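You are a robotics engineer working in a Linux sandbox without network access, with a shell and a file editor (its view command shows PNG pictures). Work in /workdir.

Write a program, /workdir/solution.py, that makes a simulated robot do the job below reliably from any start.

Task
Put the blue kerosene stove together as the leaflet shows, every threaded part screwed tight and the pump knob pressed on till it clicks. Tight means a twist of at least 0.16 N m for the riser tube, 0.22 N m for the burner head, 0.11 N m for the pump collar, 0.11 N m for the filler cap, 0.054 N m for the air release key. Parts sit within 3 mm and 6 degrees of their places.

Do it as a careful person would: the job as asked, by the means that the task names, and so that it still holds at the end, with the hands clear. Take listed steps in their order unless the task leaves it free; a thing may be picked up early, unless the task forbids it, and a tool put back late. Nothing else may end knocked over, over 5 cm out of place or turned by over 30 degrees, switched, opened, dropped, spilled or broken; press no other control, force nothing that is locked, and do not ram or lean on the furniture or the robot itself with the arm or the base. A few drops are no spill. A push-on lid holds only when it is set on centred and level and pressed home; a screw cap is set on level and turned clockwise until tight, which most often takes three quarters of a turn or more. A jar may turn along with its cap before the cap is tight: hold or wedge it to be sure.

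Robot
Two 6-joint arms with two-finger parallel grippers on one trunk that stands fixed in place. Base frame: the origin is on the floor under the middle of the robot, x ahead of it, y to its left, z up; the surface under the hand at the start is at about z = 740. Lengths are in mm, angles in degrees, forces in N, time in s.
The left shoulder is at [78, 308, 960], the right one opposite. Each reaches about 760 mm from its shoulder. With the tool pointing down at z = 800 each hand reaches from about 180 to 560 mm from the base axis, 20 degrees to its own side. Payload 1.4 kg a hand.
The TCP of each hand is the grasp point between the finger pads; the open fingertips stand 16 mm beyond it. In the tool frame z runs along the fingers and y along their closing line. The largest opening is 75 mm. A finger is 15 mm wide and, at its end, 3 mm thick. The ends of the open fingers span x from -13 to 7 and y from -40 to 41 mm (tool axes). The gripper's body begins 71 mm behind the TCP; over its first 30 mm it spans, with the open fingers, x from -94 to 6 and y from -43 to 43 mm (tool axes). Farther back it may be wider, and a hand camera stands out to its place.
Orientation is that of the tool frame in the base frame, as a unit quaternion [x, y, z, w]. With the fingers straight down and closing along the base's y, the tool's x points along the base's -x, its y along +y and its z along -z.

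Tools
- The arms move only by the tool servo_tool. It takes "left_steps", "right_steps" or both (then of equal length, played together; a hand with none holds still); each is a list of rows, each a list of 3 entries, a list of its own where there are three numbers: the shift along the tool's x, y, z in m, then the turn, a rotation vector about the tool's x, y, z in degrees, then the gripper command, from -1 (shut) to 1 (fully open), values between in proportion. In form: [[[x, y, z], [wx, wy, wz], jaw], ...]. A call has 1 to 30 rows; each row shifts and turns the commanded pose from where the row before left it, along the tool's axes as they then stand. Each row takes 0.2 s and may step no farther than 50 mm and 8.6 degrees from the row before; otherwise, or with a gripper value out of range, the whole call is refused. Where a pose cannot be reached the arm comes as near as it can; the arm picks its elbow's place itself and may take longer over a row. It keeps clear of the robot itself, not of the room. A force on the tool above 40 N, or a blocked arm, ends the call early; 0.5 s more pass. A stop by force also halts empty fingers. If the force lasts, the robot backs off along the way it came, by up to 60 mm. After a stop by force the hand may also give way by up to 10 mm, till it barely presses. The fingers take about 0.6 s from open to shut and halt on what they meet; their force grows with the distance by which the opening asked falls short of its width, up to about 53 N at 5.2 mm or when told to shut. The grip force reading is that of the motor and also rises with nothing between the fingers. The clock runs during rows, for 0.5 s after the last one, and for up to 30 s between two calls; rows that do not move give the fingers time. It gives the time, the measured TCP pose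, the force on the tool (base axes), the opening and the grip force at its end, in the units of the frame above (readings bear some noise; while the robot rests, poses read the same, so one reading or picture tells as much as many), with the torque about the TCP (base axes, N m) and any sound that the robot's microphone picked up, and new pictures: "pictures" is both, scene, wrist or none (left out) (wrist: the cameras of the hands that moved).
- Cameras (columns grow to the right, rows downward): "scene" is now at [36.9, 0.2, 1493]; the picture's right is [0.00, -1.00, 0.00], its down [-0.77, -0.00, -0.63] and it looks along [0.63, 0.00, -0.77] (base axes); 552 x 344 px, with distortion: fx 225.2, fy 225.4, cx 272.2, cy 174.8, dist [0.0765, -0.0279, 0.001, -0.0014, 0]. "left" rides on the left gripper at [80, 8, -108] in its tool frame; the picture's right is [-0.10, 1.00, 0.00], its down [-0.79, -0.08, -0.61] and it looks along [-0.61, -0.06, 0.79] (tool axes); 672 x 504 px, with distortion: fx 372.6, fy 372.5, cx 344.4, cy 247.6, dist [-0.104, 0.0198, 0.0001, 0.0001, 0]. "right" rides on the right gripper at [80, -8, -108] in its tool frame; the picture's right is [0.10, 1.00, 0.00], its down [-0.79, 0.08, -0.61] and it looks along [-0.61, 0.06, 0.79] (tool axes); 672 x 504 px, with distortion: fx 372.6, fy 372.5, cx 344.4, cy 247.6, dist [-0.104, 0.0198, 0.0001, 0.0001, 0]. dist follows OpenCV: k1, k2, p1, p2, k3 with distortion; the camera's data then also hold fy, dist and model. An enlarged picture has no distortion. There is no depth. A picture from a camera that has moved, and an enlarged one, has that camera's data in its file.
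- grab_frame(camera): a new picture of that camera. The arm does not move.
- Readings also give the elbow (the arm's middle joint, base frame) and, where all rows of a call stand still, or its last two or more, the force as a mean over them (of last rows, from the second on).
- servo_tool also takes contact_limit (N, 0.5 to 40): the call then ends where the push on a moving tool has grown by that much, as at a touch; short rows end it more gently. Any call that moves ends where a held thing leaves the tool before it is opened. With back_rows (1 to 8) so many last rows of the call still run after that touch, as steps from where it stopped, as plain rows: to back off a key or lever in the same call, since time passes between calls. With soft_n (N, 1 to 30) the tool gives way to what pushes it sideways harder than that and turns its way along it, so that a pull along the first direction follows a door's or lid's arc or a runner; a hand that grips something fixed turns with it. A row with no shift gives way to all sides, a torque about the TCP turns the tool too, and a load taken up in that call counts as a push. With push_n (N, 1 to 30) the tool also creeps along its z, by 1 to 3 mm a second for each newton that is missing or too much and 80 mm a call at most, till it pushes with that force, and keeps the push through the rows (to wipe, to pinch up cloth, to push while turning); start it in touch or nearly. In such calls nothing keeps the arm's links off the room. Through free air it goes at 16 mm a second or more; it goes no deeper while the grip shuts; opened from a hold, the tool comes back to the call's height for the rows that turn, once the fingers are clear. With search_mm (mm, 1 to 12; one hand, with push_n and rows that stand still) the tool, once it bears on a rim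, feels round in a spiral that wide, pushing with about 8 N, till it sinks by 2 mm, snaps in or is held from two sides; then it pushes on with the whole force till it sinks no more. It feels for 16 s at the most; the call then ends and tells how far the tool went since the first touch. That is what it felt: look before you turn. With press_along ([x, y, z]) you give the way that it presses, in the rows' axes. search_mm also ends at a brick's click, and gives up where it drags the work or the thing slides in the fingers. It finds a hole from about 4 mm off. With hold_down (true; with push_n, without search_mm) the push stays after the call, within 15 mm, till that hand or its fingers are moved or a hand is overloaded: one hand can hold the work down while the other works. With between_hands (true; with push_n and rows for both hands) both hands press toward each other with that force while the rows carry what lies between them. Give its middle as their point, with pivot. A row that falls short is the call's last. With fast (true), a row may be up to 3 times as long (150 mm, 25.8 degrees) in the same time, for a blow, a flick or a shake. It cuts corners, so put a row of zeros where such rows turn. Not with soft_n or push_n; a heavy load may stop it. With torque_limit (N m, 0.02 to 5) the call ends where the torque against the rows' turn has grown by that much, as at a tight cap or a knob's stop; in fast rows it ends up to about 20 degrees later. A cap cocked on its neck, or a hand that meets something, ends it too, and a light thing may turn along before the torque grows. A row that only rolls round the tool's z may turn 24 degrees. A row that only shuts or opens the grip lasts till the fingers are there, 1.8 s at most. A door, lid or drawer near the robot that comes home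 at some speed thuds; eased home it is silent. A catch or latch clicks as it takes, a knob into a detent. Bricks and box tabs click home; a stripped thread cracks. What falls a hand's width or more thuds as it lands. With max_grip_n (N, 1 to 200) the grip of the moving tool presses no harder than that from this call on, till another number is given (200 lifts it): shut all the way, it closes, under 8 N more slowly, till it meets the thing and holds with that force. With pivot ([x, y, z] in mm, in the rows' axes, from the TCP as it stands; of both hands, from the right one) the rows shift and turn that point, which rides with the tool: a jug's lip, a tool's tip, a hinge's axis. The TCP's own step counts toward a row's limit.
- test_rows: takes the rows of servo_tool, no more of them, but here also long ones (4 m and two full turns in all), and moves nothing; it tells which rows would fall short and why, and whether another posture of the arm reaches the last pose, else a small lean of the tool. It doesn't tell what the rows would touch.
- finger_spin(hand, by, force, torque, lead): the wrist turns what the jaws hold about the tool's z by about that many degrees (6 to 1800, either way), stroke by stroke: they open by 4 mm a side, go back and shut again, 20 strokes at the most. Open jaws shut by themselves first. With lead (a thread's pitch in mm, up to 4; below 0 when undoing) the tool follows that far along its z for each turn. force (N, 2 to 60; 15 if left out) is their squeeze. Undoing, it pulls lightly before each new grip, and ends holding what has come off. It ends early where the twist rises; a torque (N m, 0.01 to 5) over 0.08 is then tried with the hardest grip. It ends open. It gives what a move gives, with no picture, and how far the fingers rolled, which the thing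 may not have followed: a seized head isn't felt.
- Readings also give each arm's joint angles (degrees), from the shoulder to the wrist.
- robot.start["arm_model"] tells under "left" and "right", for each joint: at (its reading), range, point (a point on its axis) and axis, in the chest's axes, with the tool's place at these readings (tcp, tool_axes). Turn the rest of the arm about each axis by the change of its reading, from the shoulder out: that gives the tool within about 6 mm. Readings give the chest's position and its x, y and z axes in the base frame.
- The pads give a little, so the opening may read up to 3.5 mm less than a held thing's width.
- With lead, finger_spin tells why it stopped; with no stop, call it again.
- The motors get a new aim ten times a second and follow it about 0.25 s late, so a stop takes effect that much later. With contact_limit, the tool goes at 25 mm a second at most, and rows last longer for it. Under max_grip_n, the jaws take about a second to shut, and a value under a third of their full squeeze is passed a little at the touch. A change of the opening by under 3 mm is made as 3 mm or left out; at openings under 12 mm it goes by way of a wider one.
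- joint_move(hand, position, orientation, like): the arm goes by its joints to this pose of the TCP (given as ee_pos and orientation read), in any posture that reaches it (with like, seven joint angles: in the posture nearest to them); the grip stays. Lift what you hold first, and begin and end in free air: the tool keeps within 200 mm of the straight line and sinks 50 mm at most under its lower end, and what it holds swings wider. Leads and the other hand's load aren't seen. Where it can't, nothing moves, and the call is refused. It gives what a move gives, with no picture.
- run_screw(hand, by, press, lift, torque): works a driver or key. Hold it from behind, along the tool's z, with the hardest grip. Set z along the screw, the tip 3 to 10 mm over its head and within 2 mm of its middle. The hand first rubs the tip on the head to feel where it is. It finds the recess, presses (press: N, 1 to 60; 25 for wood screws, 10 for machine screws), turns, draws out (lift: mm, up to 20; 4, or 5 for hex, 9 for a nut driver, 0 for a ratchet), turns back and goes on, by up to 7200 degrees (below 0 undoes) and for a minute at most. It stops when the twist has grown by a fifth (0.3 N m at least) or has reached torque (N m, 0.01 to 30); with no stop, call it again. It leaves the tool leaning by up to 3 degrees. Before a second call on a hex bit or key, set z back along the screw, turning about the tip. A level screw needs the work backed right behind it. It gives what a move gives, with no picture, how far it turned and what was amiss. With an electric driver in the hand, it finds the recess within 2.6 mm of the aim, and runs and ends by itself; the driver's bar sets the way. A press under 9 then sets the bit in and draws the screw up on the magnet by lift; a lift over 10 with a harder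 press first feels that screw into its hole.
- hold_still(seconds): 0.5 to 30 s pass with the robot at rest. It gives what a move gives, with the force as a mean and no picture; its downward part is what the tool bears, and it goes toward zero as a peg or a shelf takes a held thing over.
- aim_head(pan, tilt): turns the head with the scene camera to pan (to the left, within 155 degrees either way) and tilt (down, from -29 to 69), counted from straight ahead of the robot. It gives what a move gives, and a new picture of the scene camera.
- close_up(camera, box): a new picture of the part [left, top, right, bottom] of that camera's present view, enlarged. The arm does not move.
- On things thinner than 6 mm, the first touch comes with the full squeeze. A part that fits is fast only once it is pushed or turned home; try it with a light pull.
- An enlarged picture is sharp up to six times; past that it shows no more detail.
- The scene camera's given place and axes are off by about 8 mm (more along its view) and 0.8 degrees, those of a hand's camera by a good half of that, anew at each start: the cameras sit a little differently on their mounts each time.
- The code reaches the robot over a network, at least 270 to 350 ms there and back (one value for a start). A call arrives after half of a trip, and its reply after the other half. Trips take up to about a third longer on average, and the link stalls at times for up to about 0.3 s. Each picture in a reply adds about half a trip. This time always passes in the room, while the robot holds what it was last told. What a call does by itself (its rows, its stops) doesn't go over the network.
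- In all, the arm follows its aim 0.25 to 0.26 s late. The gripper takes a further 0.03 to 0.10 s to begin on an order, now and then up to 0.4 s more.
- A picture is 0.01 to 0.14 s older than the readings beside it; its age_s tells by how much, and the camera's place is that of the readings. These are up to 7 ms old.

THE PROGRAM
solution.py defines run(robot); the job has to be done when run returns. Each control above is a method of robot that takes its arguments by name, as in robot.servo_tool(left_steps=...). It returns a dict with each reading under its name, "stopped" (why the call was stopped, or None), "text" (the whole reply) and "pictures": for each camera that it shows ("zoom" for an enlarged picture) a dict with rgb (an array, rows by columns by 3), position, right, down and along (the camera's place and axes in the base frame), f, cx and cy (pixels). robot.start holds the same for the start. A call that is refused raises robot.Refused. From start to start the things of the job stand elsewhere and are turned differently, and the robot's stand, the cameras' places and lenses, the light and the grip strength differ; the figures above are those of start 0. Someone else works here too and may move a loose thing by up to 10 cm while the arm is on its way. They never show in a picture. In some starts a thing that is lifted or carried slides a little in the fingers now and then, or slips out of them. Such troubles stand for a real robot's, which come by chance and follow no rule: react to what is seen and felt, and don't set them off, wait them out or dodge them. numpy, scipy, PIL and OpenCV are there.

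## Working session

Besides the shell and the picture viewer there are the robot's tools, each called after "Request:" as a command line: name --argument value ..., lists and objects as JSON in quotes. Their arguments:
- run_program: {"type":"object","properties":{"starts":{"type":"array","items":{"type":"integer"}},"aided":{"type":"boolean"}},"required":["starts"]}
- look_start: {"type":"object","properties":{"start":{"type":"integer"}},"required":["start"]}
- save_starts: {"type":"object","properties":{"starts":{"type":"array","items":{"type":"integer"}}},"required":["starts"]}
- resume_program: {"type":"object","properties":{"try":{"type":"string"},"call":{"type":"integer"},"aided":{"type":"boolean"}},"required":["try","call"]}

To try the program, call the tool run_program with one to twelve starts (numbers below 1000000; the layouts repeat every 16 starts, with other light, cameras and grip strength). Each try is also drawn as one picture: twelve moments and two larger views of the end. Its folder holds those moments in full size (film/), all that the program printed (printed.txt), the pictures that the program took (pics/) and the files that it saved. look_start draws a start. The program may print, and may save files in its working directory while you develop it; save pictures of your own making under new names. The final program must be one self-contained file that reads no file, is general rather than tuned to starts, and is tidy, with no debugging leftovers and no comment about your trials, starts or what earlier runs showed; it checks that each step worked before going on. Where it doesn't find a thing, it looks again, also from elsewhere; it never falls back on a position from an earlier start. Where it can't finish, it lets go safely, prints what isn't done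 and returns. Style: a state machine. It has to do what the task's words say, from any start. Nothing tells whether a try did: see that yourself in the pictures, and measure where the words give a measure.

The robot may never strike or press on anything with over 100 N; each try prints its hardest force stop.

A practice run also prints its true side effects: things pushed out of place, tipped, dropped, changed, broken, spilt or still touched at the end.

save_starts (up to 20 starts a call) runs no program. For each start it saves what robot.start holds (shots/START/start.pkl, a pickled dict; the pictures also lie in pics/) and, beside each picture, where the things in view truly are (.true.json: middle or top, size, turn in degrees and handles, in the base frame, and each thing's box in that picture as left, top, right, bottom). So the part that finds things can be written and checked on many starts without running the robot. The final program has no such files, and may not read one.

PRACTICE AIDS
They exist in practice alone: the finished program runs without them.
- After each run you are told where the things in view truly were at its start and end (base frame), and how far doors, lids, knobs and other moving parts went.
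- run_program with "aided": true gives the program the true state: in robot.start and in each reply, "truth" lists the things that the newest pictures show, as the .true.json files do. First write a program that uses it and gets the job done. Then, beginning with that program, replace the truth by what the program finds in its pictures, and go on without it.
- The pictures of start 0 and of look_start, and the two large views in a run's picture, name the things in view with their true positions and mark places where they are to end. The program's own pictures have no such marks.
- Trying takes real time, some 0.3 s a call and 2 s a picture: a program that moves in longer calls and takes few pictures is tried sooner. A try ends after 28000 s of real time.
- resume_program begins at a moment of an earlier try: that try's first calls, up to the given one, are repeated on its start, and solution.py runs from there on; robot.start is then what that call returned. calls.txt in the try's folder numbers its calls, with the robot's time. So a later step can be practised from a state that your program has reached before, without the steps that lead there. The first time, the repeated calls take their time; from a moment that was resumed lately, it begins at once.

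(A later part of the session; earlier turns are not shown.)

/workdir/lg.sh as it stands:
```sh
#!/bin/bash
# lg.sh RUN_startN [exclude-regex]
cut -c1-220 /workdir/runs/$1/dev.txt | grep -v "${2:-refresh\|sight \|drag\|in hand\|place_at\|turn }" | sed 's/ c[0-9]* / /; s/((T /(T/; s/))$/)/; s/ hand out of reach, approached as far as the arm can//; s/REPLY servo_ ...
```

View /workdir/v/a.png

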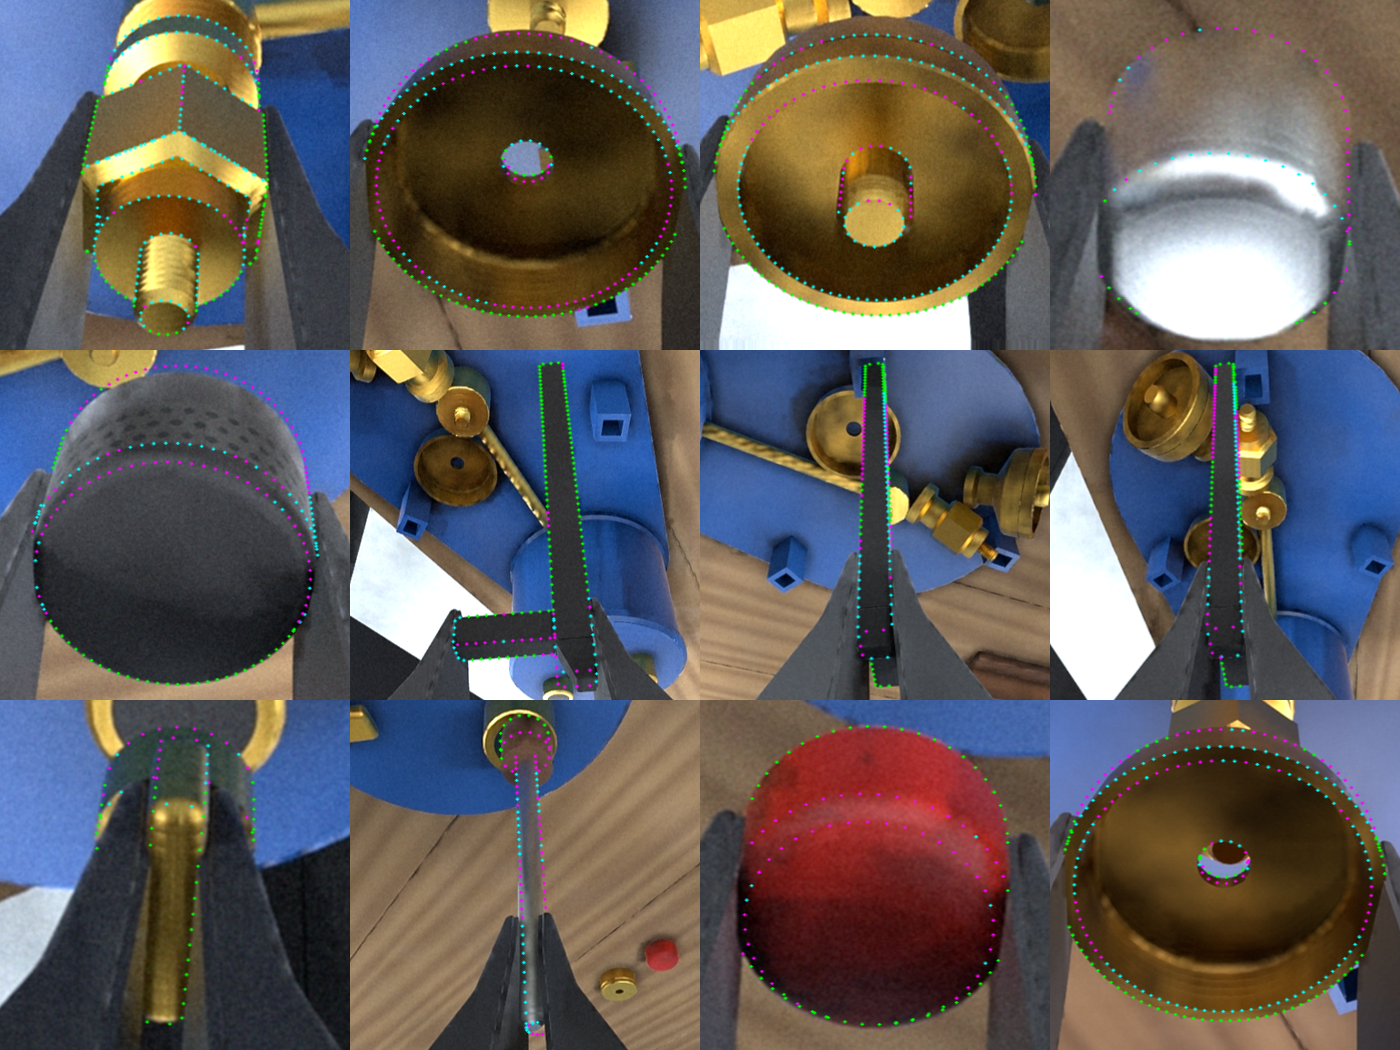

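```bash
cd /workdir; ./lg.sh 016_start0 "refresh\|sight \|drag\|in hand\|place_at\|before\|shut\|left.:\|right.:" | awk '$1+0>412 && $1+0<500'; ./lg.sh 016_start19 "refresh\|sight \|drag\|in hand\|place_at\|stir [01]\|before\|left.:\|right.:" | awk '$1+0>303' | cut -c1-150
```

```text
425s p51 SITS riser tube [.06 -1 -.89 -.02 -.21 11.2] .79 (T[-.05 -1.3] 31 88 -64 0)
425s p51 ===== priming cup
450s p54 measured [-4.3 -1.2 30.8] .55 46.4 (T[2.5 -6.1] 108 121 46 0)
459s p56 measured [-.24 -4.4 12.6] .83 46.4 (T[4.9 -.73] 89 103 45 1)
469s p56 lower 5 0 [.89 -1.3 10.0] .23 46.4 (T[2.9 -.97] 88 101 44 0)
469s p58 measured [.68 -2.1 10.8] .22 46.4 (T[2.9 -.97] 88 101 44 0)
475s p58 stir 0.6 [.01 -3 10.7] .48 46.4 (T[3.9 -.85] 87 101 44 1)
479s p58 stir 1.2 [.01 -5.5 11.3] .99 46.4 (T[6.9 -.49] 88 102 44 1)
482s p58 stir 2 [-1.2 -7.8 10.9] 1.5 46.4 (T[9 -1.2] 87 102 44 2)
487s p60 ===== burner head
317s p43 shut 49.4 [.45 .86 1.0]
325s p45 TROUBLE Trouble('the burner head does not show in the fingers') 
340s p45 ===== inner burner cap
357s p46 shut 20.8 [-.38 .95 .36]
363s p48 measured [.48 11.4 32.5] 2.4 20.8 (T[-9.7 -.72] 144 162 62 2)
372s p50 measured [-.12 -1.3 21.5] .59 20.8 (T[2.3 -.30] 133 152 62 1)
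384s p50 lower 6 0 [-1 -1.3 5.3] 1.2 20.8 (T[4.3 -1.2] 114 133 62 2)
385s p50 lower 0 2 [-3.4 -4 -9.3] 2.2 20.8 (T[6.4 -3.2] 99 119 62 3)
387s p50  {'heard': 'thud'}
391s p52 ===== outer burner cap
412s p53 shut 39 [-8.6 -2.7 -7.8]
418s p55 measured [-.67 6.7 28.5] 2.8 38.7 (T[-3.7 -1.5] 139 171 45 5)
428s p57 measured [-3.3 -3.9 21.4] 4.2 38.7 (T[6.4 -3.2] 133 162 45 1)
440s p57 lower 11 0 [3.1 3.6 19.5] .97 38.7 (T[-1.9 5.6] 132 162 45 2)
440s p59 measured [5 3.6 20.3] .81 38.7 (T[-1.9 5.6] 131 161 45 2)
453s p59 stir 2 [.46 -.39 16.5] .68 38.7 (T[2.2 .69] 127 158 44 3)
459s p61 SITS outer burner cap [-.78 .95 -4.8 -2.1 1.3 .14] .11 (T[1.2 .66] 61 100 45 12)
459s p61 ===== leg
478s p62 shut 36.4 [-.71 0 .31]
480s p62 tight route -4
486s p64 measured [-.99 4.5 32.9] 2.5 36.1 (T[-348.5 157.6] 9 164 -114 1) (T [-302.7 137.1] 9 164 -114 1) (T [31.4 52.7] 42 196 59 4)
496s p66 measured [1.5 6.8 31.2] 2.4 36.1 (T[-348.5 157.6] 9 164 -114 1) (T [-302.7 137.1] 9 164 -114 1) (T [30.3 55.7] 42 197 60 1)
508s p66 lower 27 0 [-3 2.7 28.9] .82 36.1 (T[-348.5 157.6] 9 164 -114 1) (T [-302.7 137.1] 9 164 -114 1) (T [31.4 53.7] 42 196 60 2)
511s p66 lower 0 2 [-2 4.1 26.3] .68 36.1 (T[-348.5 157.6] 9 164 -114 1) (T [-302.7 137.1] 9 164 -114 1) (T [29.4 52.7] 41 196 60 2)
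514s p66 stir [-1.8 5.5 25.9] .56 36.1 (T[-348.5 157.6] 9 164 -114 1) (T [-302.7 137.1] 9 164 -114 1) (T [29.4 53.7] 41 196 60 3)
516s p66  {'heard': 'thud'}
520s p68 SITS leg [-.83 -3.8 -4.1 -2.2 1.3 -.54] .09 (T[-348.5 157.6] 9 164 -114 1) (T [-302.7 137.1] 9 164 -114 1) (T [-53.8 56.8] 10 18 115 90)
520s p68 ===== leg
533s p69 shut 7.8 [-.70 .11 -.26]
535s p69 tight route -10
540s p71 measured [-10.2 -3.1 54.2] 2.1 7.3 (T[-347.5 157.6] 9 164 -114 1) (T [32.3 -58.3] 41 196 -61 2) (T [-53.8 56.8] 10 18 115 90)
550s p73 measured [.54 .40 52.6] 1.4 7.5 (T[-347.5 157.6] 9 164 -114 1) (T [29.1 -51.4] 38 196 -59 7) (T [-53.8 56.8] 10 18 115 90)
559s p73  {'stopped': 'stopped in row 2 (left hand): the force on the tool passed its limit at 41 N (the readings are from after the stop); the comman
564s p73 lower 27 0 [-1.3 2.1 52.0] .34 7.3 (T[-347.5 157.6] 9 164 -114 1) (T [30.1 -53.4] 39 196 -61 5) (T [-53.8 56.8] 10 18 115 90)
564s p75 measured [-8.5 -3.2 50.7] 3.9 7.3 (T[-347.5 157.6] 9 164 -114 1) (T [30.1 -53.4] 39 196 -61 5) (T [-53.8 56.8] 10 18 115 90)
577s p75 stir 2 [-9.5 -4.6 49.8] 4.3 7.5 (T[-347.5 157.6] 9 164 -114 1) (T [31.2 -54.3] 39 196 -60 5) (T [-53.8 56.8] 10 18 115 90)
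582s p77 SITS leg [2.7 .68 -2.7 .44 0 1.6] .07 (T[-347.5 157.6] 9 164 -114 1) (T [44.1 -23.9] 7 40 13 81) (T [-53.8 56.8] 10 18 115 90)
582s p77 ===== leg
600s p78 shut 7.8 [.16 .56 1.9]
606s p80 measured [-9.3 -3.6 37.7] 2.7 7.5 (T[-59.6 -5.5] 45 200 179 2) (T [44.1 -23.9] 7 40 13 81) (T [-53.8 56.8] 10 18 115 90)
615s p82 measured [-.41 2.2 38.1] .54 7.5 (T[-62.8 1.4] 44 199 179 3) (T [44.1 -23.9] 7 40 13 81) (T [-53.8 56.8] 10 18 115 90)
626s p82 lower 27 0 [-1.1 1.7 34.3] .43 7.5 (T[-61.8 -.54] 40 196 179 3) (T [44.1 -23.9] 7 40 13 81) (T [-53.8 56.8] 10 18 115 90)
626s p84 measured [-2.4 1.9 35.6] .57 7.5 (T[-61.8 -.54] 40 196 179 3) (T [44.1 -23.9] 7 40 13 81) (T [-53.8 56.8] 10 18 115 90)
639s p84 stir 2 [-2.4 1.3 35.2] .57 7.5 (T[-61.8 -.54] 40 196 -180 3) (T [44.1 -23.9] 7 40 13 81) (T [-53.8 56.8] 10 18 115 90)
645s p86 SITS leg [2.3 3.6 .38 2.9 -.82 -4.7] .13 (T[-21 64.9] 11 55 -86 76) (T [42.2 -25.9] 7 39 16 81) (T [-63.2 69.5] 0 8 111 90)
645s p86 ===== pot ring
658s p87 shut 22.6 [-1.3 -.93 -2.1]
665s p89 measured [-4.4 2 7.1] .62 22.6 (T[-4.5 -6.5] 158 182 -31 1)
675s p91 TROUBLE Trouble('the pot ring does not show in the fingers') 
689s p91 ===== filler cap
689s p91 TROUBLE Trouble('the filler cap is out of reach') 
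701s p91 ===== air release key
716s p92 shut 13.5 [-.74 1 -1.1]
716s p92 TROUBLE Lost('the fingers stand at 13.5 mm instead of 4.2') 
724s p92 ===== pump plunger
732s p93 TROUBLE Lost('the pump plunger is not in sight') 
741s p93 ===== pump collar
760s p94 shut 30.4 [-4.7 6.9 .47]
767s p96 TROUBLE Trouble('the pump collar does not show in the fingers') 
782s p96 ===== pump knob
801s p97 shut 24.7 [-21.7 -.19 1.8]
806s p99 TROUBLE Trouble('the pump knob does not show in the fingers') 
```

```bash
cd /workdir; ls; wc -l src/*.py
```

```text
__pycache__
an1.py
an2.py
an3.py
an4.py
build.py
col1.py
devlog.py
devtap.py
dv.py
dv2.py
exp.py
exp2.py
fit2.py
fit_finger.py
fit_part.py
fit_tank.py
ih.py
jl.py
lg.sh
lib0.py
mock.py
mont.py
ov.py
pics
runs
shots
solution.py
src
start0
t1.py
t2.py
ts1.py
v
   96 src/a_geom.py
  308 src/b_vision.py
  179 src/c_models.py
  113 src/c_search.py
   55 src/d_chain.py
  150 src/e_arm.py
   51 src/f_belief.py
  188 src/g_bench.py
  215 src/h_hand.py
  181 src/i_plans.py
  232 src/j_skills.py
  134 src/k_job.py
 1902 total
```

```bash
cd /workdir; cat src/a_geom.py src/d_chain.py src/e_arm.py
```

```text
import math
from functools import cached_property, lru_cache

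import cv2
import numpy as np
from scipy.linalg import block_diag
from scipy.spatial.transform import Rotation
from devtap import DEV  # dev


# ---------------------------------------------------------------------------
# Rigid-body helpers (millimetres; degrees unless a name says otherwise)
# ---------------------------------------------------------------------------

UP = np.array([0.0, 0.0, 1.0])
TOOL_DOWN = np.diag([-1.0, 1.0, -1.0])


def vec(*values):
    return np.array(values, float)


def norm(v):
    return float(np.linalg.norm(v))


def unit(v):
    return v / (np.linalg.norm(v, axis=-1, keepdims=True) + 1e-12)


def wrap(angle, period=360.0):
    return (angle + period / 2) % period - period / 2


def heading(v):
    return math.degrees(math.atan2(v[1], v[0]))


def toward(angle):
    return vec(math.cos(math.radians(angle)), math.sin(math.radians(angle)), 0)


def turn(rotation_vector):
    return cv2.Rodrigues(np.radians(np.asarray(rotation_vector, float)))[0]


def turn_of(matrix):
    return np.degrees(Rotation.from_matrix(matrix).as_rotvec())


def pose(position=(0, 0, 0), rotation=None):
    matrix = np.eye(4)
    matrix[:3, 3] = position
    if rotation is not None:
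        matrix[:3, :3] = rotation
    return matrix


def flat_pose(position, yaw=0.0):
    return pose(position, turn([0, 0, yaw]))


def inverse(frame):
    return pose(-frame[:3, :3].T @ frame[:3, 3], frame[:3, :3].T)


def apply(frame, points):
    return np.asarray(points, float) @ frame[:3, :3].T + frame[:3, 3]


def shifted(frame, offset):
    return pose(frame[:3, 3] + offset, frame[:3, :3])


def nudged(frame, twist, centre=None):
    """The frame moved by twist (shift, rotation vector), turning about centre."""
    centre = frame[:3, 3] if centre is None else centre
    rotation = turn(twist[3:])
    return pose(centre + twist[:3] + rotation @ (frame[:3, 3] - centre), rotation @ frame[:3, :3])


def twist_between(start, end):
    return np.r_[end[:3, 3] - start[:3, 3], turn_of(end[:3, :3] @ start[:3, :3].T)]


def yaw_of(frame):
    return heading(frame[:3, 0])


def lean_of(frame):
    return math.degrees(math.acos(np.clip(frame[2, 2], -1, 1)))


def tool_axes(yaw, pitch=0.0, roll=0.0):
    """Fingers down, looking along yaw, then tipped forward by pitch and rolled."""
    return turn([0, 0, yaw]) @ turn([0, -pitch, 0]) @ TOOL_DOWN @ turn([0, 0, roll])
from c_search import *


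# ---------------------------------------------------------------------------
# Kinematics. Joints: swivel, shoulder, elbow, wrist pitch, wrist yaw, roll
# ---------------------------------------------------------------------------

SHOULDER, UPPER_ARM, FOREARM, WRIST, HAND = vec(20, 0, 0), vec(0, 0, 264), vec(245, 0, 60), 74.0, vec(44, 0, 166.3)
LOWEST, HIGHEST = vec(-140, -80, 24, -84, -84, -114), vec(140, 112, 168, 84, 84, 114)


def link_frames(base, joints):
    """The frames at the six joints and the tool's frame."""
    swivel, shoulder, elbow, pitch, yaw, roll = joints
    frames = [flat_pose(base, swivel)]
    for offset, rotation in ((SHOULDER, turn([0, shoulder, 0])), (UPPER_ARM, turn([0, elbow - 90, 0])),
                             (FOREARM, turn([0, pitch - 90, 0])), (-UP * WRIST, turn([yaw, 0, 0])),
                             (0 * UP, TOOL_DOWN @ turn([0, 0, roll])), (HAND, None)):
        frames.append(frames[-1] @ pose(offset, rotation))
    return frames


def tool_at(base, joints):
    return link_frames(base, joints)[-1]


def joints_for(base, tool, stretch=False):
    """The joints that give this tool pose, or None where it lies beyond the stretched arm."""
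    wrist = apply(tool, -HAND) - base
    swivel = heading(wrist)
    axes = turn([0, 0, -swivel]) @ tool[:3, :3] @ TOOL_DOWN
    tilt = math.atan2(axes[0, 2], axes[2, 2])
    yaw = -math.degrees(math.asin(np.clip(axes[1, 2], -1, 1)))
    roll = -math.degrees(math.atan2(axes[1, 0], axes[1, 1]))
    out, up = math.hypot(*wrist[:2]) + WRIST * math.sin(tilt) - SHOULDER[0], wrist[2] + WRIST * math.cos(tilt)
    upper, fore = norm(UPPER_ARM), norm(FOREARM)
    cosine = (out * out + up * up - upper ** 2 - fore ** 2) / (2 * upper * fore)
    if abs(cosine) > 1 and not stretch:
        return None
    bend = math.acos(np.clip(cosine, -1, 1))
    shoulder = math.degrees(math.atan2(out, up) - math.atan2(fore * math.sin(bend), upper + fore * math.cos(bend)))
    elbow = math.degrees(bend + math.atan2(FOREARM[2], FOREARM[0]))
    return vec(swivel, shoulder, elbow, math.degrees(tilt) + 180 - shoulder - elbow, yaw, roll)


def joint_slack(joints):
    """How many degrees the joints stand inside their working ranges."""
    return -90.0 if joints is None else float(np.minimum(joints - LOWEST, HIGHEST - joints).min())


def joint_twists(base, joints, point):
    """Per joint, the motion of a point on the tool (mm per radian) and the joint's axis."""
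    frames = link_frames(base, joints)
    axes = np.array([frame[:3, column] for frame, column in zip(frames, (2, 1, 1, 1, 0, 2))])
    return np.cross(axes, point - np.array([frame[:3, 3] for frame in frames[:6]])), axes
from d_chain import *

SIDES = {'left': 1, 'right': -1}
STIFFNESS = vec(80, 80, 80, 10, 10, 10) * 1000 * math.pi / 180
USUAL_FRICTION = vec(0.4, 1.5, 1.3, 1.1, 1.05, 0.8)
TREMBLE = vec(0.5, 1.7, -1.3, 1.1, 1.0, 0.8)
TRAILING = vec(0, 0, 0, 0.4, 0.4, 0.4)


def read_pose(reply, side):
    return pose(reply[side + '_ee_pos'], Rotation.from_quat(reply[side + '_orientation']).as_matrix())


class Drive:
    """Moves the joints of one arm along given paths, leading each joint by the friction that it has shown."""

    def __init__(self, robot, side):
        self.robot, self.side, self.sign = robot, side, SIDES[side]
        model = robot.start['arm_model'][side]
        self.base = vec(*model['point'][0][:2], model['point'][1][2]) + robot.start['chest position']
        self.joints = None
        self.play = np.zeros(6)
        self.read(robot.start)
        self.halt()
        self.sag, self.friction = vec(0, 0, -0.5, 0.3, 0, 0), USUAL_FRICTION.copy()
        self.jaw = 75.0

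    def read(self, reply):
        self.reply = reply
        angles = np.array(reply[self.side + '_joint angles'])[[0, 1, 3, 4, 5, 6]] - vec(0, 0, 0, 0, 90, 0)
        angles *= vec(-self.sign, 1, 1, 1, self.sign, -self.sign)
        tool = tool_at(self.base, angles)
        shifts, axes = joint_twists(self.base, angles, tool[:3, 3])
        slopes = np.vstack([np.radians(shifts.T) * 0.5, axes.T * 0.8, np.eye(6)])
        gap = twist_between(tool, read_pose(reply, self.side)) * vec(0.5, 0.5, 0.5, 0.8, 0.8, 0.8)
        joints = angles + np.linalg.lstsq(slopes, np.r_[gap, np.zeros(6)], rcond=None)[0]
        if self.joints is not None:
            self.play = np.clip(self.play + (joints - self.joints) / 0.15, -1, 1)
        self.joints = joints
        self.width = reply[self.side + '_grip_width']

    def load_for(self, joints, force, torque=(0, 0, 0)):
        """By how much the motors must lead for the tool to give this force (N) and torque (N m)."""
        shifts, axes = joint_twists(self.base, joints, tool_at(self.base, joints)[:3, 3])
        return (shifts @ force + axes @ torque * 1000) / STIFFNESS

    def force_for(self, shift):
        """The force that would move the free tool by shift."""
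        shifts, _ = joint_twists(self.base, self.joints, tool_at(self.base, self.joints)[:3, 3])
        return np.linalg.solve(np.radians(shifts.T / STIFFNESS) @ shifts, shift)

    def orders(self, path):
        """Motor orders that take the joints along path; each joint is led by its friction, the way it has to go."""
        orders, at, before = [], self.joints, self.joints
        for index, joints in enumerate(path):
            moving = abs(joints - at) > 0.04
            self.way = np.where(moving, np.sign(joints - at), self.way)
            pace = (joints - before) * TRAILING * (index < len(path) - 1)
            orders.append(joints + self.sag + self.way * self.friction + pace)
            at, before = np.where(moving, joints, at), joints
        return orders

    def rows(self, orders, jaw=None, counts=None, fast=False):
        rows = []
        self.jaw = self.jaw if jaw is None else jaw
        orders = np.clip(orders, LOWEST - 3.5, HIGHEST + 3.5)
        for order, count in zip(orders, self.row_counts(orders, fast) if counts is None else counts):
            for part in np.linspace(self.order, order, count + 1)[1:]:
                aim = tool_at(self.base, part)
                step = twist_between(np.eye(4), inverse(self.aim) @ aim)
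                rows.append([(step[:3] / 1000).tolist(), step[3:].tolist(), float(np.clip(self.jaw / 37.5 - 1, -1, 1))])
                self.aim = aim
            self.order = order
        return rows

    def row_counts(self, orders, fast=False):
        aims = [self.aim] + [tool_at(self.base, order) for order in orders]
        steps = [twist_between(*pair) / (3 if fast else 1) for pair in zip(aims, aims[1:])]
        return [int(max(norm(step[:3]) / 45, norm(step[3:]) / 8)) + 1 for step in steps]

    def send(self, rows, **options):
        return play_rows({self: rows}, **options)

    def jump(self, joints):
        """Go to joints by the robot's own planning, which also sets the commanded pose anew."""
        tool = tool_at(self.base, joints)
        self.read(self.robot.joint_move(hand=self.side, position=tool[:3, 3].tolist(),
                                        orientation=Rotation.from_matrix(tool[:3, :3]).as_quat().tolist()))
        self.order, self.aim = joints, tool

    def halt(self):
        self.order, self.aim, self.way = self.joints, tool_at(self.base, self.joints), np.zeros(6)

    def follow(self, path, jaw=None, fast=False):
        """Go along a path through free air, and learn from where the joints come to rest."""
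        start = self.joints
        orders = self.orders(path)
        if self.send(self.rows(orders + orders[-1:], jaw, fast=fast), fast=fast):
            miss = np.clip(path[-1] - self.joints, -1.5, 1.5) * (abs(self.joints - start) > 0.5)
            self.sag += 0.4 * miss
            self.friction = np.clip(self.friction + 0.3 * miss * self.way, 0.4 * USUAL_FRICTION, 1.6 * USUAL_FRICTION)

    def press(self, path, force, fast=False):
        """Go along a path on which the tool may meet something, and end pressing down with force."""
        orders = self.orders(path + path[-1:])
        shares = np.ones(len(orders)) if fast else ramp(np.arange(len(orders)), len(orders) - 3, len(orders) - 1)
        load = self.load_for(path[-1], -force * UP)
        return self.send(self.rows([order + share * load for order, share in zip(orders, shares)], fast=fast), fast=fast)

    def stir(self, force):
        """Urge the tool sideways with this force in all directions in turn, keeping its downward push."""
        wrist, start = vec(0, 0, 0, 1, 1, 0), self.order
        middle = start - self.way * self.friction * wrist
        loads = [self.load_for(self.joints, force * toward(angle)) for angle in range(0, 720, 60)]
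        orders = [middle + load + np.tanh(load / (0.3 * force)) * self.friction * wrist for load in loads]
        self.send(self.rows(orders + [middle]))
        self.way *= 1 - wrist

    def creep(self, joints):
        """Make up for the little by which the joints have missed."""
        miss, lead = joints - self.joints, self.order - self.joints - self.sag
        onward = np.sign(miss) * lead > 0.6 * self.friction
        order = np.where(onward, self.order + miss, joints + self.sag + 0.9 * np.sign(miss) * self.friction)
        order = np.where(abs(miss) > 0.1, order, self.order)
        self.way = np.where(abs(miss) > 0.1, np.sign(miss), self.way)
        self.send(self.rows([order, order]))

    def settle(self, joints):
        """Come to rest at joints with a fading tremble, which takes the joints through their friction."""
        swings = np.linspace(3.5, 1, 10) * (-1) ** np.arange(10) * np.r_[0.5, np.ones(8), 0.5]
        orders = [joints + self.sag + swing * TREMBLE for swing in np.r_[swings, 0]]
        self.send(self.rows(orders, fast=True), fast=True)
        self.way = np.zeros(6)
        self.sag += 0.7 * np.clip(joints - self.joints, -1, 1)


def play_rows(rows_of, **options):
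    """Play the rows of one arm or of both together; False if a stop has ended them."""
    robot, count = next(iter(rows_of)).robot, max(len(rows) for rows in rows_of.values())
    for first in range(0, count, 30):
        reply = robot.servo_tool(**{arm.side + '_steps': rows[first:first + 30] for arm, rows in rows_of.items()},
                                 **options)
        cut_short = reply['stopped'] or next((key for key in reply if 'out of reach' in key), None)
        for arm in rows_of:
            arm.read(reply)
            if cut_short:
                arm.halt()
        if cut_short:
            return False
    return True
```

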